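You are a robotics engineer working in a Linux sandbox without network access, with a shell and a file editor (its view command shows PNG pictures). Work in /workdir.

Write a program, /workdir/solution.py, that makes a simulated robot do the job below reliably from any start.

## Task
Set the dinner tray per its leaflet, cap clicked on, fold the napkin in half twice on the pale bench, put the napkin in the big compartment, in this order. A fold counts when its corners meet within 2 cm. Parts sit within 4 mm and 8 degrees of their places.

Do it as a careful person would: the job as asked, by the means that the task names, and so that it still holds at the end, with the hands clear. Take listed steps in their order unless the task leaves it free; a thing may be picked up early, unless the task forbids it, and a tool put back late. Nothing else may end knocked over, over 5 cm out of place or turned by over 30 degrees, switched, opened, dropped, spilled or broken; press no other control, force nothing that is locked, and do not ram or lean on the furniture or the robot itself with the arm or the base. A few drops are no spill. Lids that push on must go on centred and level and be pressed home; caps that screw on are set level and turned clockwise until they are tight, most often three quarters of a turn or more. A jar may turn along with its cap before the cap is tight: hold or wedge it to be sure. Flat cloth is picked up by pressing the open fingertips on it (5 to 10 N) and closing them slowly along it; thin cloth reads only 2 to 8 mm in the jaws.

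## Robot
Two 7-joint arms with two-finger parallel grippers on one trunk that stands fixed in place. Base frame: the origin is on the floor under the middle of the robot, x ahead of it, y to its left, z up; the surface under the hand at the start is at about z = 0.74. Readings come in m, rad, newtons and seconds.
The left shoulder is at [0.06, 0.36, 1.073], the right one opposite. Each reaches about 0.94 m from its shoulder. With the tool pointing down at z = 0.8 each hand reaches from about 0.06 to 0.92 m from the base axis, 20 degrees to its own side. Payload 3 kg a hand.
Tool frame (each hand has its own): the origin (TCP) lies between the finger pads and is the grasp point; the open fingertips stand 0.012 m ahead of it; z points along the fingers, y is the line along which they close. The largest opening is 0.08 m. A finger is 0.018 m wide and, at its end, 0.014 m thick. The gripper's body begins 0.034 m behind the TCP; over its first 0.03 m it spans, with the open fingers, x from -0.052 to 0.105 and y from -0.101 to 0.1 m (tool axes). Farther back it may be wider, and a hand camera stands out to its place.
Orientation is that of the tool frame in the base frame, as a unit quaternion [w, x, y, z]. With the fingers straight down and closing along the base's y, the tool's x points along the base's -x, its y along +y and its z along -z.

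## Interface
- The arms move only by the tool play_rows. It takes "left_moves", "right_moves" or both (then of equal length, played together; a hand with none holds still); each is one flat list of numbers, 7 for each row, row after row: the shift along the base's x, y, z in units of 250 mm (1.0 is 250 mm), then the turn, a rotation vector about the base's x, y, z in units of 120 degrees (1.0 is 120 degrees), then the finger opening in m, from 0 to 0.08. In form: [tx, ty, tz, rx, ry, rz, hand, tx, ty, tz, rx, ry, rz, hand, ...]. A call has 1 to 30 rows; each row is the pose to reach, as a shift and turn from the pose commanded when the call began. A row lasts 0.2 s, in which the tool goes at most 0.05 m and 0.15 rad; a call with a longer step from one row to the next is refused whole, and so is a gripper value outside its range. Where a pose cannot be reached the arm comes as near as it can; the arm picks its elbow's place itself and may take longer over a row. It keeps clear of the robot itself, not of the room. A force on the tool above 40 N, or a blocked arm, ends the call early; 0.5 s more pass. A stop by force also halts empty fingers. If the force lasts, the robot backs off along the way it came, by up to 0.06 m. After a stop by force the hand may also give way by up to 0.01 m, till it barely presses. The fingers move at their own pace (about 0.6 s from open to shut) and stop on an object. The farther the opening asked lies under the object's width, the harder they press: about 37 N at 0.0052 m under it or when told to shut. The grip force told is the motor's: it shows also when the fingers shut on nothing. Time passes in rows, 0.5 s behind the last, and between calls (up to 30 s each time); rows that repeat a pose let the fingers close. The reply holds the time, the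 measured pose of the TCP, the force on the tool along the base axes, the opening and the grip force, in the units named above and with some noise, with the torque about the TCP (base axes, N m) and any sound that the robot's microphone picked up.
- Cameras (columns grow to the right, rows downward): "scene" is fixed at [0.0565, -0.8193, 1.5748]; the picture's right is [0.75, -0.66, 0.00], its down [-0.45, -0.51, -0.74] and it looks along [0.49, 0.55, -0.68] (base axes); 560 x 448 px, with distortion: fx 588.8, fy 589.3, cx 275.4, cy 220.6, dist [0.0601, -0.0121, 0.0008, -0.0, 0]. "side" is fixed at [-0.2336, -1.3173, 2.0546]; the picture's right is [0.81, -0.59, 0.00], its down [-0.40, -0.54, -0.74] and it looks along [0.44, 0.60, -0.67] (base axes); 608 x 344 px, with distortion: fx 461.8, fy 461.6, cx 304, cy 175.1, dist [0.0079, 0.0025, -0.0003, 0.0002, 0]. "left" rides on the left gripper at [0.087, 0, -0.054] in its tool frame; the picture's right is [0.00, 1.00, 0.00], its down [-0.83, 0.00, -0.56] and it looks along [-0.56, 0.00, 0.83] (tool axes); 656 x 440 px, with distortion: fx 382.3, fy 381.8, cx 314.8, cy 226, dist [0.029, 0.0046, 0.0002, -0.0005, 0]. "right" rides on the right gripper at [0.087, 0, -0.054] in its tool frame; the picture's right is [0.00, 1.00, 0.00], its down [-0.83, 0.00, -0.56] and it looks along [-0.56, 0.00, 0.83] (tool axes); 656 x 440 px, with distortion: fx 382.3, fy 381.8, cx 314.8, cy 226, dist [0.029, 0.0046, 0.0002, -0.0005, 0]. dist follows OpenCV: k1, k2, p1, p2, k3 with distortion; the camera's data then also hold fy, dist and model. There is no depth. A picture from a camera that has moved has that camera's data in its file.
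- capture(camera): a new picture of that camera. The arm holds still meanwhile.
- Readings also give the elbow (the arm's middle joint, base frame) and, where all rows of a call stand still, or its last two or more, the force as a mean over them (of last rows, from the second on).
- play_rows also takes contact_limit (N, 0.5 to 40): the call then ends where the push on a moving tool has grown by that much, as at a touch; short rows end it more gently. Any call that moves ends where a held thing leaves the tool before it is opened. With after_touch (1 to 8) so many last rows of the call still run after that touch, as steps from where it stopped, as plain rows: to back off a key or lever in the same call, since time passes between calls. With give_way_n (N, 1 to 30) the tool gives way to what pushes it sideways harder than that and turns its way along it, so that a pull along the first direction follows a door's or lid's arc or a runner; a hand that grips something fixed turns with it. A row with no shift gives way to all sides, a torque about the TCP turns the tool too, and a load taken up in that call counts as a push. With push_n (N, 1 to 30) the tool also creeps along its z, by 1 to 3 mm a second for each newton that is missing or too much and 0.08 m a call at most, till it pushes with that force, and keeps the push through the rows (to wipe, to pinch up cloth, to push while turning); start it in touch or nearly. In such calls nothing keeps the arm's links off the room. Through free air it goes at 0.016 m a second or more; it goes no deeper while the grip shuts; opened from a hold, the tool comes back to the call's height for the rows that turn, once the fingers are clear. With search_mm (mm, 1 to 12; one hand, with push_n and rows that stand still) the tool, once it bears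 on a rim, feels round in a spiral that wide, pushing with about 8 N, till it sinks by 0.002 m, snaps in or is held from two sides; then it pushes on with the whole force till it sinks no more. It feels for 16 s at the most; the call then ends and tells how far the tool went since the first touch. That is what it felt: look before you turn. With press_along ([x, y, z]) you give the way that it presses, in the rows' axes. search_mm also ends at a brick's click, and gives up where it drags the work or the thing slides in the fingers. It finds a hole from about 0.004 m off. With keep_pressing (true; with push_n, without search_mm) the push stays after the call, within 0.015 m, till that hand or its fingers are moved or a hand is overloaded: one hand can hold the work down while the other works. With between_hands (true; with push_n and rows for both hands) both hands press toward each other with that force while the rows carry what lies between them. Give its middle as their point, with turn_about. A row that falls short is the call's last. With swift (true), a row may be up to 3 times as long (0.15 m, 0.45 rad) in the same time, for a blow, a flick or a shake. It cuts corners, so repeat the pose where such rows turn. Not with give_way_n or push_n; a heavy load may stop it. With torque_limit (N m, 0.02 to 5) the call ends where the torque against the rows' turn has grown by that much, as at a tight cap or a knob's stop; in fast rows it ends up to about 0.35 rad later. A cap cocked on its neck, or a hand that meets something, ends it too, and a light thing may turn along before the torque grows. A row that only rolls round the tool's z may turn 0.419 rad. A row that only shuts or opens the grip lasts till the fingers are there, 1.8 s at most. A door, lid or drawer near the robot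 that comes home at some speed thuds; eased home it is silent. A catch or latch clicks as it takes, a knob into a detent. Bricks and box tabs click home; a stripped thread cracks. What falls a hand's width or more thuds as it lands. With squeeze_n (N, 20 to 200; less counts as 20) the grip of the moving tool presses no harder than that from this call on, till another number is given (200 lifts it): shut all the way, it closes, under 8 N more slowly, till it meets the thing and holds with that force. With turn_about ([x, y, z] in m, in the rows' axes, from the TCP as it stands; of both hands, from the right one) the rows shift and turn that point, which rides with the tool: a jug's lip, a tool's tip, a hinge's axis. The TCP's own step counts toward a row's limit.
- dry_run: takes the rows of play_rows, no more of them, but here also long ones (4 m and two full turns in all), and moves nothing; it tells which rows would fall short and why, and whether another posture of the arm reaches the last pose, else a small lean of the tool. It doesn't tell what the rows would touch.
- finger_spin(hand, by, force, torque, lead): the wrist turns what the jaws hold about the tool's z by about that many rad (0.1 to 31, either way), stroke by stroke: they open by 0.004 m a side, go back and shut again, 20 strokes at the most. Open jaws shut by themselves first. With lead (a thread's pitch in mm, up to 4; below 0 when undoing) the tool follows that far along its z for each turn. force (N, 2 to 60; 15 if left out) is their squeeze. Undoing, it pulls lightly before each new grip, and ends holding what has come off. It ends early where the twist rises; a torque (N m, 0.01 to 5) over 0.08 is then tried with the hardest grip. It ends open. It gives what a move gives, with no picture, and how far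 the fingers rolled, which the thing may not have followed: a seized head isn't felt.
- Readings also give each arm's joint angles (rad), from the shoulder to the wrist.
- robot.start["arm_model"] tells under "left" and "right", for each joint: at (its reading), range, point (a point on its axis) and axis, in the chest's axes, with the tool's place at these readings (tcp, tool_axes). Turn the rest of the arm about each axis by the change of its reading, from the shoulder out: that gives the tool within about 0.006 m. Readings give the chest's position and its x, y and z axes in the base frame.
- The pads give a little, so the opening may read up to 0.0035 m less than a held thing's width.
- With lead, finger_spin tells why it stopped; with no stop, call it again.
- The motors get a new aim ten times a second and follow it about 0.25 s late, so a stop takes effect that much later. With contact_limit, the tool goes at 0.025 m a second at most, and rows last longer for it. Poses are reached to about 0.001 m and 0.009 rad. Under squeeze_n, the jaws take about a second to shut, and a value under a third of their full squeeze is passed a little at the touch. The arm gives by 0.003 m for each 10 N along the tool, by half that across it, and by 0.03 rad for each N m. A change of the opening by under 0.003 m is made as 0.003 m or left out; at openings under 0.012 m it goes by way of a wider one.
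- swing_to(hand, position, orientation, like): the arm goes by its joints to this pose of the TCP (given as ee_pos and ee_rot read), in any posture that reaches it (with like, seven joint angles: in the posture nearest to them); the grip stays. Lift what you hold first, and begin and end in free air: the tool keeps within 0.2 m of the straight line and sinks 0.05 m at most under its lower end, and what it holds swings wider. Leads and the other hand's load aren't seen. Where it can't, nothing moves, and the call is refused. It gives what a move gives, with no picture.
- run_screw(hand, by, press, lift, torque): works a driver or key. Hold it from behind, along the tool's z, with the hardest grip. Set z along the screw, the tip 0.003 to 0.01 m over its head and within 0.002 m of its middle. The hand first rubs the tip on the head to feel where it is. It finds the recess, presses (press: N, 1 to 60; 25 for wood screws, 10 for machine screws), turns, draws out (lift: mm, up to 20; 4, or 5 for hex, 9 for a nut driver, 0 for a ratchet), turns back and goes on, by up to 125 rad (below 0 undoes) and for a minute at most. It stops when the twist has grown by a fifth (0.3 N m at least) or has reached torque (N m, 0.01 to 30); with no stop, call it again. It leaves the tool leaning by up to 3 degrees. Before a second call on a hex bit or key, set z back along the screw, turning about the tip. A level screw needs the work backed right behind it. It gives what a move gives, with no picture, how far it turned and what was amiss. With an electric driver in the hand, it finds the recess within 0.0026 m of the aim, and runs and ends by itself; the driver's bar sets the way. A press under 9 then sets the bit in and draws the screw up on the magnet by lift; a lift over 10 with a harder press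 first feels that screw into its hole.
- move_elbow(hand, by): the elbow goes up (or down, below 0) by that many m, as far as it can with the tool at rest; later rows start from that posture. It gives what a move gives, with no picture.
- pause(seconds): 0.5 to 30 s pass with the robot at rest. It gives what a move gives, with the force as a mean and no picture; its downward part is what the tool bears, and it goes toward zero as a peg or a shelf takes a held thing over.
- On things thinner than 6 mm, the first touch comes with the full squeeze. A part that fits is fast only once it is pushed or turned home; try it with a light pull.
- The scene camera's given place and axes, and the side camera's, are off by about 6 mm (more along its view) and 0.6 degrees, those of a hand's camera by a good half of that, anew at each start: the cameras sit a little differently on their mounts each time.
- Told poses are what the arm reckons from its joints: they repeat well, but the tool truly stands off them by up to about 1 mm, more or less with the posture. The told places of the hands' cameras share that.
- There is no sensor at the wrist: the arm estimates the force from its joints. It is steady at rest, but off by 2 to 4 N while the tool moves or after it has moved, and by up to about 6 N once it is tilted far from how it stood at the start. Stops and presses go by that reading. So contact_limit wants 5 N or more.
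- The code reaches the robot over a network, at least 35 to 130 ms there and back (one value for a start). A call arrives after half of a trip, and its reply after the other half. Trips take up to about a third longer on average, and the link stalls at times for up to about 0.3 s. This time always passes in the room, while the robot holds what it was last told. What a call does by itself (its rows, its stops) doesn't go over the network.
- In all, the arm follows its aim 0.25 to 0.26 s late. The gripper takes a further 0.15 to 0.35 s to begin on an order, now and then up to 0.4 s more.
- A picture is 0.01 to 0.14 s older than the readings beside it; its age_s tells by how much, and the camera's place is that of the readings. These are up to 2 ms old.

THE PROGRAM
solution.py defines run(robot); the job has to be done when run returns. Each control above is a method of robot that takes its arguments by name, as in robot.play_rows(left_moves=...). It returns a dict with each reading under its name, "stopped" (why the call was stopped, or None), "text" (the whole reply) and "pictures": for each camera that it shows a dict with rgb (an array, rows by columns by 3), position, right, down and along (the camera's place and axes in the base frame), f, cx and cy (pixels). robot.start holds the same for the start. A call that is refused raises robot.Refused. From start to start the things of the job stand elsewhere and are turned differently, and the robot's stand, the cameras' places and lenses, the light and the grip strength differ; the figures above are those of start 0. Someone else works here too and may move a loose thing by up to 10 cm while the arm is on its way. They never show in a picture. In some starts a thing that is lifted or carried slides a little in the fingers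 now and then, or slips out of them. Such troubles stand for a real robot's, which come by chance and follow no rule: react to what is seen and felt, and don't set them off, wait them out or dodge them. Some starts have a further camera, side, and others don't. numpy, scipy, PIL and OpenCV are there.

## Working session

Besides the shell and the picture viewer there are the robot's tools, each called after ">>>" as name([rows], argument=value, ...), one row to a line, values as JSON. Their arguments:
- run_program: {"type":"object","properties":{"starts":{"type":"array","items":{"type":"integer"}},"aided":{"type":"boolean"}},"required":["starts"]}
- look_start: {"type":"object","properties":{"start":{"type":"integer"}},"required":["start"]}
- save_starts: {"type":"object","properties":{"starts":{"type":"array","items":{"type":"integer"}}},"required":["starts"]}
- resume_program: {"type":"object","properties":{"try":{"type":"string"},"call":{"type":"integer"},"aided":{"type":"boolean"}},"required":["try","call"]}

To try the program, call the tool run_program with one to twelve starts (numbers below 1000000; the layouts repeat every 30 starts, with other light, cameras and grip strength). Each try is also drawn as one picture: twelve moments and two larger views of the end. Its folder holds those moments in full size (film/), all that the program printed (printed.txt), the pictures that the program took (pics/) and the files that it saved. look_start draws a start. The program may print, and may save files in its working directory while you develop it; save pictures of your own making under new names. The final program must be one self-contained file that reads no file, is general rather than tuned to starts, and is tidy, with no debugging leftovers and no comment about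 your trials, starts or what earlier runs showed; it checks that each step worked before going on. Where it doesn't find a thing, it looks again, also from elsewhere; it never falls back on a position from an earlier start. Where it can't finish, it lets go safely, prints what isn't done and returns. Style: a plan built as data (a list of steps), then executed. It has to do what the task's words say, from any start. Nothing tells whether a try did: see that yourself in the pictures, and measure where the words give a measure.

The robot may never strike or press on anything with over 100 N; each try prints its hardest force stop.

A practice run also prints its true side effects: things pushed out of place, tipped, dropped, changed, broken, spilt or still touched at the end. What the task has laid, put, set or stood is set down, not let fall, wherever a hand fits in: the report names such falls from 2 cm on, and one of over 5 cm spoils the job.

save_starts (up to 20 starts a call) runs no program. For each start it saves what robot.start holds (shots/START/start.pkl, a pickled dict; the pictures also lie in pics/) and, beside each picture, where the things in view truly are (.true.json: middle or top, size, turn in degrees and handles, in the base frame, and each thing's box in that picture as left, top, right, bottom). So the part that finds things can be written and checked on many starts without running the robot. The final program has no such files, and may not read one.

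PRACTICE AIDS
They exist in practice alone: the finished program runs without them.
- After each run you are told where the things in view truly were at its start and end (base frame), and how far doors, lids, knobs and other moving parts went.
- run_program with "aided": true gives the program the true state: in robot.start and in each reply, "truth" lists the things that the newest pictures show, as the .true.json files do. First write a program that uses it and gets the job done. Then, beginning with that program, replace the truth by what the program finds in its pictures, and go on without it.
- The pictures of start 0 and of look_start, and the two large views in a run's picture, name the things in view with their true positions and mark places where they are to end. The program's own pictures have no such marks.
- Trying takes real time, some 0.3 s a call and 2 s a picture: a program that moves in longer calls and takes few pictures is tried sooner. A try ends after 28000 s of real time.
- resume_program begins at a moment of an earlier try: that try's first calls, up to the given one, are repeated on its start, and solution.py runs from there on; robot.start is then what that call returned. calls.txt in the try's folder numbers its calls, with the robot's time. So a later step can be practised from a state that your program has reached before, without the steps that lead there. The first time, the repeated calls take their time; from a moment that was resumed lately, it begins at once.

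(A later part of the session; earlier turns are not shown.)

```bash
cd /workdir; ls; ls runs; cat dev/base.py; cat dev/dbg.py; cat solution.py
```

```text
dev
pics
runs
shots
solution.py
start0
tools
view
003_start0
004_start0
005_start0
005_start1
005_start2
005_start3
006_start3
006_start4
006_start5
006_start7
006_start8
006_start9
007_start27
007_start3
007_start9
008_start3
009_start0
010_start0
010_start10
010_start2
010_start20
010_start7
010_start9
import math

import cv2
import numpy as np
from scipy import ndimage
from scipy.optimize import least_squares
from scipy.spatial.transform import Rotation

HANDS = ("left", "right")
UP = np.array([0.0, 0.0, 1.0])
TIP = 0.012                 # the fingertips stand this far ahead of the TCP
WIDE = 0.08                 # the largest opening
ROW_TIME = 0.2
FINGERS_DOWN = Rotation.from_quat([0.0, 1.0, 0.0, 0.0])


class Failed(Exception):
    """A step that could not be done."""


def unit(v):
    v = np.asarray(v, float)
    return v / max(np.linalg.norm(v), 1e-12)


def heading(angle):
    return np.array([math.cos(angle), math.sin(angle)])


def wrap(angle, period=2 * math.pi):
    return (angle + period / 2) % period - period / 2


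def at(xy, z):
    return np.array([xy[0], xy[1], z], float)


def down(yaw=0.0, pitch=0.0):
    """Fingers down, turned by yaw; a positive pitch leans the fingertips toward the camera's side."""
    return Rotation.from_euler("yz", [pitch, yaw]) * FINGERS_DOWN


# ---------------------------------------------------------------- arms

class Arms:
    """Moves both hands through waypoints (position, orientation, opening)."""

    def __init__(self, robot):
        self.robot = robot
        self.state = robot.start
        self.grip = {hand: min(WIDE, robot.start[hand + "_opening"]) for hand in HANDS}

    def pos(self, hand):
        return np.array(self.state[hand + "_ee_pos"], float)

    def rot(self, hand):
        w, x, y, z = self.state[hand + "_ee_rot"]
        return Rotation.from_quat([x, y, z, w])

    def opening(self, hand):
        return self.state[hand + "_opening"]

    def force(self, hand):
        return np.array(self.state[hand + "_contact_force"], float)

    def call(self, name, **arguments):
        reply = getattr(self.robot, name)(**arguments)
        if "left_ee_pos" in reply:
            self.state = reply
        return reply

    def _rows(self, paths, speed, turn_speed):
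        """Cuts the legs between waypoints into rows, the same number for both hands."""
        last = {h: (self.pos(h), self.rot(h), self.grip[h]) for h in paths}
        rows = {h: [] for h in paths}
        for leg in zip(*paths.values()):
            goals, count = {}, 1
            for hand, waypoint in zip(paths, leg):
                given = tuple(waypoint) + (None,) * (3 - len(waypoint))
                p, r, g = (old if new is None else new for old, new in zip(last[hand], given))
                goals[hand] = (np.asarray(p, float), r, g)
                count = max(count, math.ceil(np.linalg.norm(p - last[hand][0]) / (speed * ROW_TIME)),
                            math.ceil((r * last[hand][1].inv()).magnitude() / (turn_speed * ROW_TIME)))
            for hand, (p, r, g) in goals.items():
                p0, r0, _ = last[hand]
                turn = (r * r0.inv()).as_rotvec()
                rows[hand] += [(p0 + (p - p0) * k / count, Rotation.from_rotvec(turn * k / count) * r0, g)
                               for k in range(1, count + 1)]
            last = goals
        return rows

    def _flat(self, hand, rows):
        p0, r0 = self.pos(hand), self.rot(hand)
        flat = []
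        for p, r, g in rows:
            flat += [*((p - p0) / 0.25), *((r * r0.inv()).as_rotvec() / math.radians(120)), np.clip(g, 0, WIDE)]
        return [float(v) for v in flat]

    def follow(self, paths, speed=0.2, turn_speed=0.6, **options):
        """Plays {hand: waypoints}; returns why it was stopped, or None."""
        rows = self._rows(paths, speed, turn_speed)
        total = len(next(iter(rows.values())))
        size = math.ceil(total / math.ceil(total / 30))
        for first in range(0, total, size):
            part = {h: r[first:first + size] for h, r in rows.items()}
            reply = self.call("play_rows", **{h + "_moves": self._flat(h, r) for h, r in part.items()}, **options)
            for hand, r in part.items():
                self.grip[hand] = r[-1][2]
            if reply["stopped"]:
                return reply["stopped"]
            if any(np.linalg.norm(self.pos(h) - r[-1][0]) > 0.015 or (self.rot(h) * r[-1][1].inv()).magnitude() > 0.08
                   for h, r in part.items()) and "push_n" not in options:
                return "fell short"
        return None

    def move(self, hand, position=None, rotation=None, opening=None, **options):
        return self.follow({hand: [(position, rotation, opening)]}, **options)

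    def shift(self, hand, by, **options):
        return self.move(hand, self.pos(hand) + by, **options)


# ---------------------------------------------------------------- pictures

class View:
    """A picture with its camera."""

    def __init__(self, picture):
        self.rgb = np.asarray(picture["rgb"])
        self.origin = np.array(picture["position"], float)
        axes = np.array([picture["right"], picture["down"], picture["along"]], float).T
        self.axes = Rotation.from_matrix(axes).as_matrix()
        self.f = np.array([picture["f"], picture.get("fy", picture["f"])], float)
        self.centre = np.array([picture["cx"], picture["cy"]], float)
        self.dist = np.array(picture.get("dist", np.zeros(5)), float)

    def project(self, points):
        q = (np.asarray(points, float) - self.origin) @ self.axes
        depth = np.maximum(q[..., 2], 1e-3)
        x, y = np.clip(q[..., 0] / depth, -1.6, 1.6), np.clip(q[..., 1] / depth, -1.6, 1.6)
        k1, k2, p1, p2, k3 = self.dist
        r2 = x * x + y * y
        radial = 1 + r2 * (k1 + r2 * (k2 + r2 * k3))
        u = x * radial + 2 * p1 * x * y + p2 * (r2 + 2 * x * x)
        v = y * radial + p1 * (r2 + 2 * y * y) + 2 * p2 * x * y
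        return np.stack([u, v], -1) * self.f + self.centre

    def rays(self, pixels):
        matrix = np.array([[self.f[0], 0, self.centre[0]], [0, self.f[1], self.centre[1]], [0, 0, 1]])
        flat = cv2.undistortPoints(np.asarray(pixels, float).reshape(-1, 1, 2), matrix, self.dist).reshape(-1, 2)
        return np.column_stack([flat, np.ones(len(flat))]) @ self.axes.T

    def on_plane(self, pixels, z):
        rays = self.rays(pixels)
        return self.origin + rays * ((z - self.origin[2]) / rays[:, 2])[:, None]
import sys,time,json,os,pickle
sys.path.insert(0,'/workdir/dev'); sys.path.insert(0,'/workdir/tools')
import numpy as np, cv2
from base import *
np.set_printoptions(precision=4,suppress=True,linewidth=200)
class Spy:
    """logs calls"""
    def __init__(s,robot,verbose=True):
        s._r=robot; s.start=robot.start; s.Refused=robot.Refused; s.n=0; s.truth=robot.start.get('truth'); s.verbose=verbose; s.t0=time.time(); s.last=robot.start
    def __getattr__(s,name):
        f=getattr(s._r,name)
        def g(**k):
            t=time.time()
            try: r=f(**k)
            except s.Refused as e:
                print('  REFUSED',name,e); raise
            s.n+=1
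            if r.get('truth'): s.truth=r['truth']
            if 'left_ee_pos' in r: s.last=r
            if s.verbose:
                opts={a:b for a,b in k.items() if not a.endswith('_moves')}
                msg=f"  #{s.n} {name} {opts} rt={time.time()-t:.1f}"
                if 'left_ee_pos' in r and name!='capture':
                    msg+=f" t={r['time']}"
                    for h in HANDS:
                        if h+'_moves' in k or name!='play_rows':
                            msg+=f" | {h[0]}[{len(k.get(h+'_moves',[]))//7}] {r[h+'_ee_pos']} F{r[h+'_contact_force']} o={r[h+'_opening']} g={r[h+'_grasp_force']}"
                    extra=[l for l in r['text'].split('\n') if not l.startswith(('time','left_','right_','chest','left joints','right joints'))]
                    if extra: msg+=' || '+' / '.join(extra).replace('the force on the tool changed by as much as was asked; the commanded pose now lies on the row\'s line, as far along as the tool got','touch').replace('out of reach, approached as far as the arm can','SHORT')
                elif name=='dry_run': msg+=r['text'].replace('\n',' / ')
                print(msg,flush=True)
            return r
        return g
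    def thing(s,name):
        for t in s.truth or []:
            if t['name']==name: return t
def topview(v,x0,x1,y0,y1,z,res=0.001):
    X,Y=np.meshgrid(np.arange(x1,x0,-res),np.arange(y1,y0,-res),indexing='ij')
    uv=v.project(np.stack([X,Y,0*X+z],-1)).astype(np.float32)
    return cv2.remap(v.rgb,uv[...,0],uv[...,1],cv2.INTER_LINEAR)
def load_view(path):
    d=json.load(open(path[:-4]+'.json')); d['rgb']=cv2.imread(path)[...,::-1].copy(); return View(d)
D=math.radians
def start_no(): return int(os.getcwd().split('start')[-1].split('_')[0])
def look_pose(xy,height,yaw=0.0,pitch=D(34),z0=0.74):
    R=down(yaw,pitch)
    along=R.apply([-0.5626,0,0.8267])
    cam=at(xy,z0)-along*height/abs(along[2])
    return cam-R.apply([0.087,0,-0.054]),R
import builtins
def quiet():
    f=open('log.txt','w')
    def p(*a,**k):
        k.pop('flush',None); _print(*a,file=f,flush=True,**k)
    builtins.print=p
_print=builtins.print
def pinch(A,spots,opening=0.04,push=7):
    """spots: hand->(xy,R)"""
    A.follow({h:[(at(xy,0.82),R,opening),(at(xy,0.762),)] for h,(xy,R) in spots.items()})
    for h,(xy,R) in spots.items():
        A.move(h,at(xy,0.745),speed=0.02,contact_limit=6)
    A.follow({h:[(None,None,0)]*2 for h in spots},push_n=push)
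import sys; sys.path.insert(0,'/workdir/dev')
from dbg import *
def run(robot):
    quiet(); robot=Spy(robot); A=Arms(robot); h='right'
    rec=[]
    def cap(tag,c=h):
        r=robot.capture(camera=c); rec.append((tag,c,r['pictures'][c],r['truth'],{k:v for k,v in r.items() if k not in('pictures','truth')}))
        pickle.dump(rec,open('rec.pkl','wb')); return r
    def where(n): return np.array(robot.thing(n)['centre'])
    off=np.array(robot.thing('big compartment')['top'])-[0.576,-0.525,0.745]
    T=np.array([0.521,-0.525])+off[:2]
    A.move('left',[0.45,0.45,1.08],down(0))
    A.move(h,*look_pose([0.55,-0.45],0.45)); cap('survey_tray')
    for yaw,pit,ht in [(0,25,0.30),(90,15,0.26),(-70,15,0.26)]:
        if yaw<0: A.move(h,A.pos(h),down(D(10),D(15)))
        A.move(h,*look_pose(T+[-0.03,0],ht,D(yaw),D(pit))); cap('tray')
    A.move(h,*look_pose([0.55,-0.15],0.45)); cap('survey_mid')
    A.move(h,*look_pose([0.48,0.05],0.36,D(40),D(20))); cap('survey_parts')
    W={'cup':T+[-0.093,0.075],'dish':T+[-0.093,0],'flask':T+[-0.093,-0.075]}
    jobs=[('tea cup',0.055,0.08,90,W['cup'],0.745,90),('dipping dish',0.0265,0.08,-45,W['dish'],0.745,90),('tea cup lid',0.030,0.04,30,W['cup'],0.811,0),
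      ('vinegar flask',0.043,0.07,45,W['flask'],0.745,90),('flask cap',0.015,0.06,45,W['flask'],0.803,90),('walnut chopstick',0.0145,0.02,90,T+[-0.142,0],0.7545,90),('walnut chopstick',0.0145,0.02,90,T+[-0.154,0],0.7545,90)]
    for name,gz,op,yaw,goal,gfoot,yaw2 in jobs:
      for attempt in range(2):
        print('JOB',name)
        def find():
            c=[t for t in robot.truth if t['name']==name and t['centre'][1]>T[1]+0.13]
            return min(c,key=lambda t:-t['centre'][0]) if c else None
        A.move(h,*look_pose([0.48,0.05],0.30,D(40),D(20)),op); cap('parts')
        t=find()
        if t is None: print('gone'); break
        if 'chop' in name: yaw=t['yaw']+180
        if 'dish' in name: yaw=50
        p=at(t['centre'],t['foot_top_z'][0]+gz)
        A.move(h,p+[0,0,0.07],down(D(yaw)),op); cap('hover '+name)
        t2=find()
        if t2 and np.linalg.norm(np.array(t2['centre'])-t['centre'])>0.003:
            print('MOVED',t,t2); t=t2; p=at(t['centre'],t['foot_top_z'][0]+gz)
            if 'chop' in name: yaw=t['yaw']+180
            A.move(h,p+[0,0,0.07],down(D(yaw)),op)
        A.move(h,p,speed=0.1); cap('around '+name); print(find())
        A.follow({h:[(None,None,0)]*2},squeeze_n=40)
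        q=at(goal,gfoot+gz)
        z=max(0.835+gz,q[2]+0.02)
        why=A.follow({h:[(at(p,z),),(at(q,z),down(D(yaw2)))]})
        cap('held '+name); print([t for t in robot.truth if t['name']==name])
        if why: print('WHY',why); A.move(h,A.pos(h)+[0,0,0.03],None,op); continue
        A.move(h,q+[0,0,0.02],speed=0.1); A.move(h,q+[0,0,0.018])
        cap('preplace '+name)
        if 'cap' in name:
            A.move(h,q-[0,0,0.02],speed=0.025,contact_limit=6)
            A.follow({h:[(None,)]*8},push_n=25)
        elif 'chop' in name and goal[0]<T[0]-0.15:
            A.move(h,q+[0,0,0.0045],speed=0.025,contact_limit=6)
        else: A.move(h,q-[0,0,0.005],speed=0.025,contact_limit=6)
        A.move(h,None,None,min(op,A.opening(h)+0.015))
        A.shift(h,[0,0,0.07]); cap('placed '+name); print([t for t in robot.truth if t['name']==name])
        break
    A.move(h,*look_pose(T+[-0.05,0],0.3,0,D(30)),0.08); cap('end')
```

```bash
cd /workdir; ls runs/010_start0 runs/010_start0/pics | head -80; cut -c1-330 runs/010_start0/log.txt | sed 's/stops so far.*//' | head -120
```

```text
runs/010_start0:
calls.txt
film
film.png
log.txt
pics
printed.txt
rec.pkl
solution.py

runs/010_start0/pics:
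000_left.json
000_left.png
000_right.json
000_right.png
000_scene.json
000_scene.png
000_side.json
000_side.png
003_right.json
003_right.png
006_right.json
006_right.png
008_right.json
008_right.png
012_right.json
012_right.png
015_right.json
015_right.png
017_right.json
017_right.png
019_right.json
019_right.png
022_right.json
022_right.png
024_right.json
024_right.png
028_right.json
028_right.png
031_right.json
031_right.png
036_right.json
036_right.png
039_right.json
039_right.png
041_right.json
041_right.png
043_right.json
043_right.png
048_right.json
048_right.png
051_right.json
051_right.png
056_right.json
056_right.png
058_right.json
058_right.png
061_right.json
061_right.png
063_right.json
063_right.png
067_right.json
067_right.png
070_right.json
070_right.png
075_right.json
075_right.png
077_right.json
077_right.png
079_right.json
079_right.png
082_right.json
082_right.png
086_right.json
086_right.png
089_right.json
089_right.png
094_right.json
094_right.png
096_right.json
  #1 play_rows {} rt=1.8 t=1.9 | l[6] [0.4502, 0.4498, 1.0792] F[-0.4, -1.1, -2.2] o=0.0801 g=0.1
  #2 play_rows {} rt=1.6 t=3.5 | r[5] [0.5889, -0.4499, 1.098] F[0.5, 0.8, 1.6] o=0.0801 g=0.0
  #3 capture {'camera': 'right'} rt=1.4
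  #4 play_rows {} rt=1.9 t=5.2 | r[5] [0.499, -0.5251, 0.9542] F[0.9, 0.9, 0.9] o=0.0801 g=0.0
  #5 capture {'camera': 'right'} rt=1.8
  #6 play_rows {} rt=3.4 t=8.7 | r[14] [0.4908, -0.5458, 0.9249] F[-0.5, 0.5, 0.5] o=0.0801 g=0.1
  #7 capture {'camera': 'right'} rt=1.4
  #8 play_rows {} rt=3.0 t=11.8 | r[12] [0.4908, -0.5459, 0.9244] F[-0.2, -0.2, 1.4] o=0.0801 g=0.0
  #9 play_rows {} rt=3.4 t=14.7 | r[12] [0.4839, -0.5057, 0.925] F[-0.6, -0.8, 0.0] o=0.0801 g=0.0
  #10 capture {'camera': 'right'} rt=1.3
  #11 play_rows {} rt=3.3 t=18.0 | r[11] [0.5903, -0.1498, 1.0971] F[1.2, -0.4, -0.2] o=0.0801 g=0.1
  #12 capture {'camera': 'right'} rt=1.8
  #13 play_rows {} rt=2.1 t=20.1 | r[7] [0.4587, 0.0311, 1.0188] F[1.4, -2.3, -0.6] o=0.0801 g=0.0
  #14 capture {'camera': 'right'} rt=1.4
JOB tea cup
  #15 play_rows {} rt=1.1 t=21.2 | r[2] [0.4691, 0.043, 0.9607] F[0.5, -0.8, 0.3] o=0.0801 g=0.0
  #16 capture {'camera': 'right'} rt=1.4
  #17 play_rows {} rt=2.2 t=23.5 | r[8] [0.4595, 0.1675, 0.8687] F[0.6, -0.9, 0.3] o=0.0801 g=0.0
  #18 capture {'camera': 'right'} rt=1.8
  #19 play_rows {} rt=1.5 t=25.0 | r[4] [0.4596, 0.1681, 0.7984] F[0.5, -0.6, 0.3] o=0.0801 g=0.0
  #20 capture {'camera': 'right'} rt=1.3
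{'name': 'tea cup', 'centre': [0.459, 0.168, 0.78], 'size': [0.056, 0.056, 0.072], 'yaw': -90.0, 'tilt': 0, 'foot_top_z': [0.744, 0.816]}
  #21 play_rows {'squeeze_n': 40} rt=2.8 t=27.1 | r[2] [0.4592, 0.1683, 0.7986] F[0.4, -0.8, -0.1] o=0.0546 g=36.6
  #22 play_rows {} rt=6.6 t=31.5 | r[19] [0.4279, -0.4503, 0.8903] F[0.6, -0.3, 0.0] o=0.0546 g=37.5
  #23 capture {'camera': 'right'} rt=1.8
[{'name': 'tea cup', 'centre': [0.428, -0.451, 0.872], 'size': [0.056, 0.056, 0.072], 'yaw': -90.0, 'tilt': 0, 'foot_top_z': [0.835, 0.908]}]
  #24 play_rows {} rt=2.3 t=33.0 | r[4] [0.4282, -0.4499, 0.82] F[-0.3, 0.2, 0.1] o=0.0546 g=36.9
  #25 play_rows {} rt=1.2 t=33.8 | r[1] [0.4283, -0.4499, 0.818] F[0.1, -0.2, -0.2] o=0.0546 g=37.2
  #26 capture {'camera': 'right'} rt=1.3
  #27 play_rows {'contact_limit': 6} rt=2.5 t=35.6 | r[5] [0.4285, -0.4499, 0.7995] F[0.5, -0.2, 0.9] o=0.0546 g=36.9 || stopped in row 5 (right hand): touch
  #28 play_rows {} rt=1.3 t=36.8 | r[1] [0.4281, -0.4505, 0.7992] F[0.7, -0.4, 0.5] o=0.0696 g=0.1
  #29 play_rows {} rt=2.4 t=38.6 | r[2] [0.429, -0.4499, 0.8695] F[-0.2, -0.3, 0.8] o=0.0696 g=0.0
  #30 capture {'camera': 'right'} rt=1.3
[{'name': 'tea cup', 'centre': [0.428, -0.451, 0.781], 'size': [0.056, 0.056, 0.072], 'yaw': -90.0, 'tilt': 0, 'foot_top_z': [0.745, 0.817]}]
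JOB dipping dish
  #31 play_rows {} rt=4.1 t=42.7 | r[13] [0.4692, 0.0408, 0.9591] F[0.3, -0.5, 0.0] o=0.0795 g=0.1
  #32 capture {'camera': 'right'} rt=1.7
  #33 play_rows {} rt=1.5 t=44.2 | r[4] [0.4587, 0.0864, 0.8412] F[-0.1, -1.1, -0.6] o=0.0795 g=0.1
  #34 capture {'camera': 'right'} rt=1.3
  #35 play_rows {} rt=1.6 t=45.8 | r[4] [0.4594, 0.0859, 0.7701] F[-0.4, -1.3, 1.0] o=0.0795 g=0.1
  #36 capture {'camera': 'right'} rt=1.2
{'name': 'dipping dish', 'centre': [0.459, 0.086, 0.757], 'size': [0.058, 0.058, 0.027], 'yaw': -90.0, 'tilt': 0, 'foot_top_z': [0.744, 0.771]}
  #37 play_rows {'squeeze_n': 40} rt=4.6 t=48.7 | r[2] [0.4593, 0.087, 0.7701] F[-0.5, -1.3, 0.0] o=0.0558 g=36.8
  #38 play_rows {} rt=8.5 t=53.9 | r[19] [0.4284, -0.5246, 0.8616] F[-0.1, -1.1, -0.2] o=0.0558 g=36.3
  #39 capture {'camera': 'right'} rt=1.5
[{'name': 'dipping dish', 'centre': [0.428, -0.525, 0.849], 'size': [0.058, 0.058, 0.027], 'yaw': -50.0, 'tilt': 0, 'foot_top_z': [0.836, 0.862]}]
  #40 play_rows {} rt=3.1 t=56.1 | r[4] [0.4276, -0.5267, 0.7911] F[-0.6, -1.2, 0.4] o=0.0558 g=37.3
  #41 play_rows {} rt=1.2 t=56.9 | r[1] [0.4278, -0.5235, 0.7896] F[-0.4, 0.5, -0.2] o=0.0558 g=37.8
  #42 capture {'camera': 'right'} rt=1.2
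  #43 play_rows {'contact_limit': 6} rt=3.0 t=58.8 | r[5] [0.4286, -0.525, 0.7719] F[-0.7, -1.0, 2.2] o=0.0558 g=36.7 || stopped in row 5 (right hand): touch
  #44 play_rows {} rt=1.8 t=60.0 | r[1] [0.4282, -0.5253, 0.7722] F[-0.5, -1.3, 1.5] o=0.0708 g=0.1
  #45 play_rows {} rt=1.6 t=60.9 | r[2] [0.4281, -0.5255, 0.8411] F[-0.6, -0.7, 0.1] o=0.0708 g=0.1
  #46 capture {'camera': 'right'} rt=1.1
[{'name': 'dipping dish', 'centre': [0.428, -0.525, 0.758], 'size': [0.058, 0.058, 0.027], 'yaw': -50.0, 'tilt': 0, 'foot_top_z': [0.745, 0.772]}]
JOB tea cup lid
  #47 play_rows {} rt=3.3 t=64.7 | r[15] [0.4702, 0.0419, 0.96] F[1.5, -1.2, 0.6] o=0.0399 g=0.1
  #48 capture {'camera': 'right'} rt=1.2
  #49 play_rows {} rt=1.5 t=66.2 | r[4] [0.5373, 0.1279, 0.8438] F[-0.4, 0.0, 1.0] o=0.0399 g=0.1
  #50 capture {'camera': 'right'} rt=1.5
  #51 play_rows {} rt=1.4 t=67.7 | r[4] [0.5368, 0.1282, 0.7751] F[1.0, -1.0, 0.8] o=0.0399 g=0.0
  #52 capture {'camera': 'right'} rt=1.1
{'name': 'tea cup lid', 'centre': [0.537, 0.128, 0.758], 'size': [0.058, 0.058, 0.029], 'yaw': -90.0, 'tilt': 0, 'foot_top_z': [0.744, 0.773]}
  #53 play_rows {'squeeze_n': 40} rt=1.9 t=69.2 | r[2] [0.5367, 0.1279, 0.7749] F[0.7, -0.9, 0.2] o=0.0147 g=37.1
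  #54 play_rows {} rt=6.8 t=73.4 | r[18] [0.4275, -0.4496, 0.8645] F[-0.3, -0.3, -0.1] o=0.0147 g=37.2
  #55 capture {'camera': 'right'} rt=1.5
[{'name': 'tea cup lid', 'centre': [0.427, -0.45, 0.848], 'size': [0.058, 0.058, 0.029], 'yaw': -120.0, 'tilt': 0, 'foot_top_z': [0.834, 0.863]}]
  #56 play_rows {} rt=1.2 t=74.3 | r[1] [0.4283, -0.45, 0.8614] F[-1.0, -1.6, 0.3] o=0.0147 g=36.9
  #57 play_rows {} rt=1.0 t=75.1 | r[1] [0.4284, -0.4502, 0.859] F[0.9, -1.0, 0.2] o=0.0147 g=36.7
  #58 capture {'camera': 'right'} rt=1.1
  #59 play_rows {'contact_limit': 6} rt=2.8 t=77.0 | r[5] [0.428, -0.4502, 0.8407] F[0.1, -1.0, 1.3] o=0.0147 g=36.8 || stopped in row 5 (right hand): touch
  #60 play_rows {} rt=1.1 t=78.1 | r[1] [0.428, -0.4502, 0.8406] F[0.0, -0.9, 1.2] o=0.0297 g=0.1
  #61 play_rows {} rt=0.9 t=79.1 | r[2] [0.4277, -0.4498, 0.911] F[0.8, -0.4, -0.3] o=0.0297 g=0.1
  #62 capture {'camera': 'right'} rt=1.4
[{'name': 'tea cup lid', 'centre': [0.428, -0.45, 0.825], 'size': [0.058, 0.058, 0.029], 'yaw': -120.0, 'tilt': 0, 'foot_top_z': [0.81, 0.839]}]
JOB vinegar flask
  #63 play_rows {} rt=2.6 t=82.5 | r[13] [0.4701, 0.0418, 0.959] F[0.7, -0.4, -0.4] o=0.0699 g=0.1
  #64 capture {'camera': 'right'} rt=1.1
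  #65 play_rows {} rt=1.6 t=84.0 | r[4] [0.4595, 0.0104, 0.8573] F[0.2, -1.7, 0.3] o=0.0699 g=0.0
  #66 capture {'camera': 'right'} rt=1.2
  #67 play_rows {} rt=1.4 t=85.5 | r[4] [0.459, 0.0093, 0.787] F[1.0, -1.0, 0.4] o=0.0699 g=0.0
  #68 capture {'camera': 'right'} rt=1.4
{'name': 'vinegar flask', 'centre': [0.459, 0.01, 0.779], 'size': [0.038, 0.038, 0.07], 'yaw': -90.0, 'tilt': 0, 'foot_top_z': [0.744, 0.814]}
  #69 play_rows {'squeeze_n': 40} rt=2.4 t=87.8 | r[2] [0.459, 0.0092, 0.7869] F[0.9, -1.3, -0.1] o=0.0378 g=36.6
  #70 play_rows {} rt=7.1 t=92.9 | r[19] [0.4288, -0.599, 0.8778] F[-0.4, -1.8, -0.5] o=0.0378 g=37.1
  #71 capture {'camera': 'right'} rt=1.4
[{'name': 'vinegar flask', 'centre': [0.429, -0.599, 0.87], 'size': [0.038, 0.038, 0.07], 'yaw': -45.0, 'tilt': 1, 'foot_top_z': [0.835, 0.905]}]
  #72 play_rows {} rt=3.1 t=95.2 | r[4] [0.4271, -0.601, 0.8082] F[0.6, -0.9, -0.1] o=0.0378 g=36.3
  #73 play_rows {} rt=1.2 t=96.0 | r[1] [0.4278, -0.6, 0.8061] F[-0.1, -0.6, 0.1] o=0.0378 g=36.9
  #74 capture {'camera': 'right'} rt=1.1
  #75 play_rows {'contact_limit': 6} rt=3.0 t=97.9 | r[5] [0.4276, -0.5997, 0.7882] F[-0.1, -0.5, 0.9] o=0.0378 g=36.7 || stopped in row 5 (right hand): touch
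  #76 play_rows {} rt=1.4 t=99.1 | r[1] [0.4276, -0.5997, 0.7882] F[0.0, -0.4, 1.0] o=0.0528 g=0.1
  #77 play_rows {} rt=1.4 t=100.0 | r[2] [0.4276, -0.6, 0.8568] F[-0.3, -0.7, -0.2] o=0.0528 g=0.0
  #78 capture {'camera': 'right'} rt=0.9
[{'name': 'vinegar flask', 'centre': [0.428, -0.6, 0.78], 'size': [0.038, 0.038, 0.07], 'yaw': -45.0, 'tilt': 0, 'foot_top_z': [0.745, 0.815]}]
JOB flask cap
  #79 play_rows {} rt=3.2 t=104.2 | r[17] [0.4707, 0.0423, 0.9607] F[0.4, -0.5, 0.8] o=0.0597 g=0.0
  #80 capture {'camera': 'right'} rt=1.2
  #81 play_rows {} rt=1.4 t=105.8 | r[4] [0.5361, 0.038, 0.8286] F[-0.6, -0.3, 0.6] o=0.0597 g=0.0
  #82 capture {'camera': 'right'} rt=1.4
  #83 play_rows {} rt=1.5 t=107.4 | r[4] [0.538, 0.0382, 0.7596] F[-1.2, -0.2, 1.4] o=0.0597 g=0.0
  #84 capture {'camera': 'right'} rt=1.0
{'name': 'flask cap', 'centre': [0.537, 0.038, 0.754], 'size': [0.03, 0.03, 0.02], 'yaw': -90.0, 'tilt': 0, 'foot_top_z': [0.744, 0.764]}
  #85 play_rows {'squeeze_n': 40} rt=1.9 t=109.2 | r[2] [0.538, 0.038, 0.7596] F[-0.7, -0.1, 1.4] o=0.0288 g=36.8
  #86 play_rows {} rt=7.2 t=114.5 | r[20] [0.4287, -0.5993, 0.85] F[-0.5, -1.1, -0.8] o=0.0288 g=37.0
  #87 capture {'camera': 'right'} rt=1.4
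[{'name': 'flask cap', 'centre': [0.429, -0.6, 0.846], 'size': [0.03, 0.03, 0.02], 'yaw': -45.0, 'tilt': 1, 'foot_top_z': [0.835, 0.856]}]
  #88 play_rows {} rt=3.0 t=116.2 | r[1] [0.4271, -0.6007, 0.8377] F[0.0, -1.0, 0.7] o=0.0288 g=37.0
  #89 play_rows {} rt=1.2 t=117.0 | r[1] [0.428, -0.5997, 0.8357] F[-0.3, -1.5, 0.9] o=0.0288 g=37.0
  #90 capture {'camera': 'right'} rt=1.1
  #91 play_rows {'contact_limit': 6} rt=2.2 t=118.5 | r[8] [0.4282, -0.6001, 0.8285] F[0.1, 0.4, 0.3] o=0.0288 g=36.7 || stopped in row 4 (right hand): touch
  #92 play_rows {'push_n': 25} rt=5.4 t=120.7 | r[8] [0.4284, -0.6002, 0.8206] F[-4.4, 3.0, 25.5] o=0.0288 g=37.2 || heard: snap
  #93 play_rows {} rt=4.4 t=122.7 | r[1] [0.4287, -0.6007, 0.8207] F[-0.4, -1.2, 0.6] o=0.0438 g=0.1
  #94 play_rows {} rt=1.4 t=124.4 | r[2] [0.4283, -0.6016, 0.8829] F[0.2, -0.2, 0.2] o=0.0438 g=0.1
  #95 capture {'camera': 'right'} rt=1.1
[{'name': 'flask cap', 'centre': [0.428, -0.601, 0.816], 'size': [0.03, 0.03, 0.02], 'yaw': -45.0, 'tilt': 0, 'foot_top_z': [0.806, 0.826]}]
JOB walnut chopstick
  #96 play_rows {} rt=4.4 t=128.7 | r[17] [0.4687, 0.0424, 0.9588] F[0.2, -0.1, -0.9] o=0.0198 g=0.0
  #97 capture {'camera': 'right'} rt=1.4
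  #98 play_rows {} rt=1.9 t=131.1 | r[8] [0.4052, 0.0875, 0.8407] F[-1.2, -0.8, 0.3] o=0.0198 g=0.0
  #99 capture {'camera': 'right'} rt=1.2
```

```bash
cd /workdir; cat > /tmp/chk.py <<'E'
import pickle,sys,numpy as np
for s in [0,2,7,9,10,20]:
    rec=pickle.load(open(f'runs/010_start{s}/rec.pkl','rb'))
    print('start',s)
    last={}
    for tag,c,pic,truth,rd in rec:
        out=[]
        for t in truth:
            if t['name'] in('tea cup','tea cup lid','dipping dish','meal tray','dinner tray') and 'centre' in t and t['centre'][1]<-0.3:
                k=(tuple(t['centre']),t.get('tilt'))
                if last.get(t['name'])!=k: out.append((t['name'],k)); last[t['name']]=k
        if out: print('  ',tag,out)
E
python3 /tmp/chk.py | cut -c1-260 | head -70
```

```text
start 0
   tray [('dinner tray', ((0.521, -0.525, 0.748), 0))]
   held tea cup [('tea cup', ((0.428, -0.451, 0.872), 0))]
   preplace tea cup [('tea cup', ((0.428, -0.451, 0.8), 0))]
   placed tea cup [('tea cup', ((0.428, -0.451, 0.781), 0))]
   held dipping dish [('dipping dish', ((0.428, -0.525, 0.849), 0))]
   preplace dipping dish [('dipping dish', ((0.428, -0.524, 0.777), 0))]
   placed dipping dish [('dipping dish', ((0.428, -0.525, 0.758), 0))]
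   held tea cup lid [('tea cup lid', ((0.427, -0.45, 0.848), 0))]
   preplace tea cup lid [('tea cup lid', ((0.428, -0.45, 0.843), 0))]
   placed tea cup lid [('tea cup', ((0.428, -0.45, 0.781), 0)), ('tea cup lid', ((0.428, -0.45, 0.825), 0))]
   held vinegar flask [('tea cup', ((0.425, -0.469, 0.784), 57)), ('tea cup lid', ((0.426, -0.506, 0.807), 57))]
   placed flask cap [('dipping dish', ((0.428, -0.526, 0.758), 0))]
   preplace walnut chopstick [('tea cup', ((0.425, -0.468, 0.784), 58)), ('tea cup lid', ((0.427, -0.505, 0.807), 58))]
   placed walnut chopstick [('tea cup', ((0.426, -0.456, 0.778), 71)), ('dipping dish', ((0.43, -0.53, 0.764), 17)), ('tea cup lid', ((0.428, -0.502, 0.796), 62)), ('dinner tray', ((0.522, -0.525, 0.748), 0))]
   placed walnut chopstick [('tea cup', ((0.426, -0.456, 0.778), 72)), ('tea cup lid', ((0.429, -0.51, 0.787), 3))]
start 2
   tray [('dinner tray', ((0.521, -0.525, 0.748), 0))]
   held tea cup [('tea cup', ((0.427, -0.449, 0.872), 0))]
   preplace tea cup [('tea cup', ((0.427, -0.45, 0.8), 0))]
   placed tea cup [('tea cup', ((0.428, -0.45, 0.781), 0))]
   held dipping dish [('dipping dish', ((0.428, -0.525, 0.848), 0))]
   preplace dipping dish [('dipping dish', ((0.428, -0.525, 0.777), 0))]
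   placed dipping dish [('dipping dish', ((0.428, -0.525, 0.758), 0))]
   held tea cup lid [('tea cup lid', ((0.429, -0.45, 0.85), 0))]
   preplace tea cup lid [('tea cup lid', ((0.428, -0.45, 0.844), 0))]
   placed tea cup lid [('tea cup lid', ((0.428, -0.45, 0.825), 0))]
   held vinegar flask [('tea cup', ((0.432, -0.469, 0.784), 57)), ('tea cup lid', ((0.433, -0.506, 0.807), 57))]
   placed vinegar flask [('tea cup', ((0.433, -0.469, 0.784), 57))]
   placed flask cap [('tea cup lid', ((0.434, -0.506, 0.807), 57))]
   preplace walnut chopstick [('tea cup', ((0.433, -0.468, 0.784), 58)), ('tea cup lid', ((0.434, -0.506, 0.807), 58))]
   placed walnut chopstick [('tea cup', ((0.428, -0.454, 0.781), 66)), ('dipping dish', ((0.427, -0.526, 0.764), 15)), ('tea cup lid', ((0.427, -0.495, 0.798), 64))]
start 7
   survey_tray [('dinner tray', ((0.521, -0.525, 0.748), 0))]
   held tea cup [('tea cup', ((0.428, -0.45, 0.871), 0))]
   preplace tea cup [('tea cup', ((0.428, -0.45, 0.799), 0))]
   placed tea cup [('tea cup', ((0.429, -0.45, 0.781), 0))]
   held dipping dish [('dipping dish', ((0.428, -0.527, 0.848), 0))]
   preplace dipping dish [('dipping dish', ((0.428, -0.525, 0.777), 0))]
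   placed dipping dish [('dipping dish', ((0.428, -0.525, 0.758), 0))]
   held tea cup lid [('tea cup lid', ((0.429, -0.45, 0.849), 0))]
   preplace tea cup lid [('tea cup lid', ((0.428, -0.45, 0.843), 0))]
   placed tea cup lid [('tea cup lid', ((0.428, -0.45, 0.825), 0))]
   held vinegar flask [('tea cup', ((0.413, -0.464, 0.781), 67)), ('tea cup lid', ((0.395, -0.5, 0.797), 67))]
   placed flask cap [('tea cup', ((0.414, -0.464, 0.781), 67)), ('dipping dish', ((0.429, -0.525, 0.758), 0))]
   preplace walnut chopstick [('tea cup', ((0.427, -0.459, 0.779), 72)), ('dipping dish', ((0.435, -0.524, 0.758), 0)), ('tea cup lid', ((0.392, -0.503, 0.788), 74)), ('dinner tray', ((0.528, -0.525, 0.748), 0))]
   placed walnut chopstick [('tea cup', ((0.426, -0.458, 0.779), 76)), ('tea cup lid', ((0.384, -0.495, 0.779), 55))]
   preplace walnut chopstick [('tea cup lid', ((0.387, -0.497, 0.778), 39))]
   placed walnut chopstick [('tea cup', ((0.434, -0.459, 0.779), 75)), ('dipping dish', ((0.442, -0.525, 0.758), 0)), ('tea cup lid', ((0.39, -0.505, 0.771), 48)), ('dinner tray', ((0.535, -0.525, 0.748), 0))]
start 9
   tray [('dinner tray', ((0.521, -0.525, 0.748), 0))]
   held tea cup [('tea cup', ((0.427, -0.451, 0.871), 0))]
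   preplace tea cup [('tea cup', ((0.428, -0.45, 0.8), 0))]
   placed tea cup [('tea cup', ((0.428, -0.45, 0.781), 0))]
   held dipping dish [('dipping dish', ((0.428, -0.523, 0.849), 0))]
   preplace dipping dish [('dipping dish', ((0.427, -0.524, 0.777), 0))]
   placed dipping dish [('dipping dish', ((0.428, -0.524, 0.758), 0))]
   held tea cup lid [('tea cup lid', ((0.428, -0.45, 0.849), 1))]
   preplace tea cup lid [('tea cup lid', ((0.428, -0.45, 0.843), 1))]
   placed tea cup lid [('tea cup lid', ((0.428, -0.45, 0.825), 0))]
   held vinegar flask [('tea cup', ((0.442, -0.462, 0.78), 70)), ('tea cup lid', ((0.466, -0.497, 0.795), 70))]
   placed vinegar flask [('tea cup lid', ((0.466, -0.498, 0.795), 70))]
   placed walnut chopstick [('tea cup', ((0.444, -0.461, 0.779), 70)), ('dipping dish', ((0.431, -0.525, 0.758), 0)), ('tea cup lid', ((0.469, -0.495, 0.794), 71)), ('dinner tray', ((0.524, -0.525, 0.748), 0))]
start 10
   tray [('dinner tray', ((0.521, -0.525, 0.748), 0))]
   held tea cup [('tea cup', ((0.428, -0.449, 0.872), 1))]
   preplace tea cup [('tea cup', ((0.428, -0.449, 0.799), 1))]
   placed tea cup [('tea cup', ((0.427, -0.449, 0.781), 0))]
   held dipping dish [('dipping dish', ((0.428, -0.525, 0.849), 0))]
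   preplace dipping dish [('dipping dish', ((0.428, -0.526, 0.777), 0))]
```

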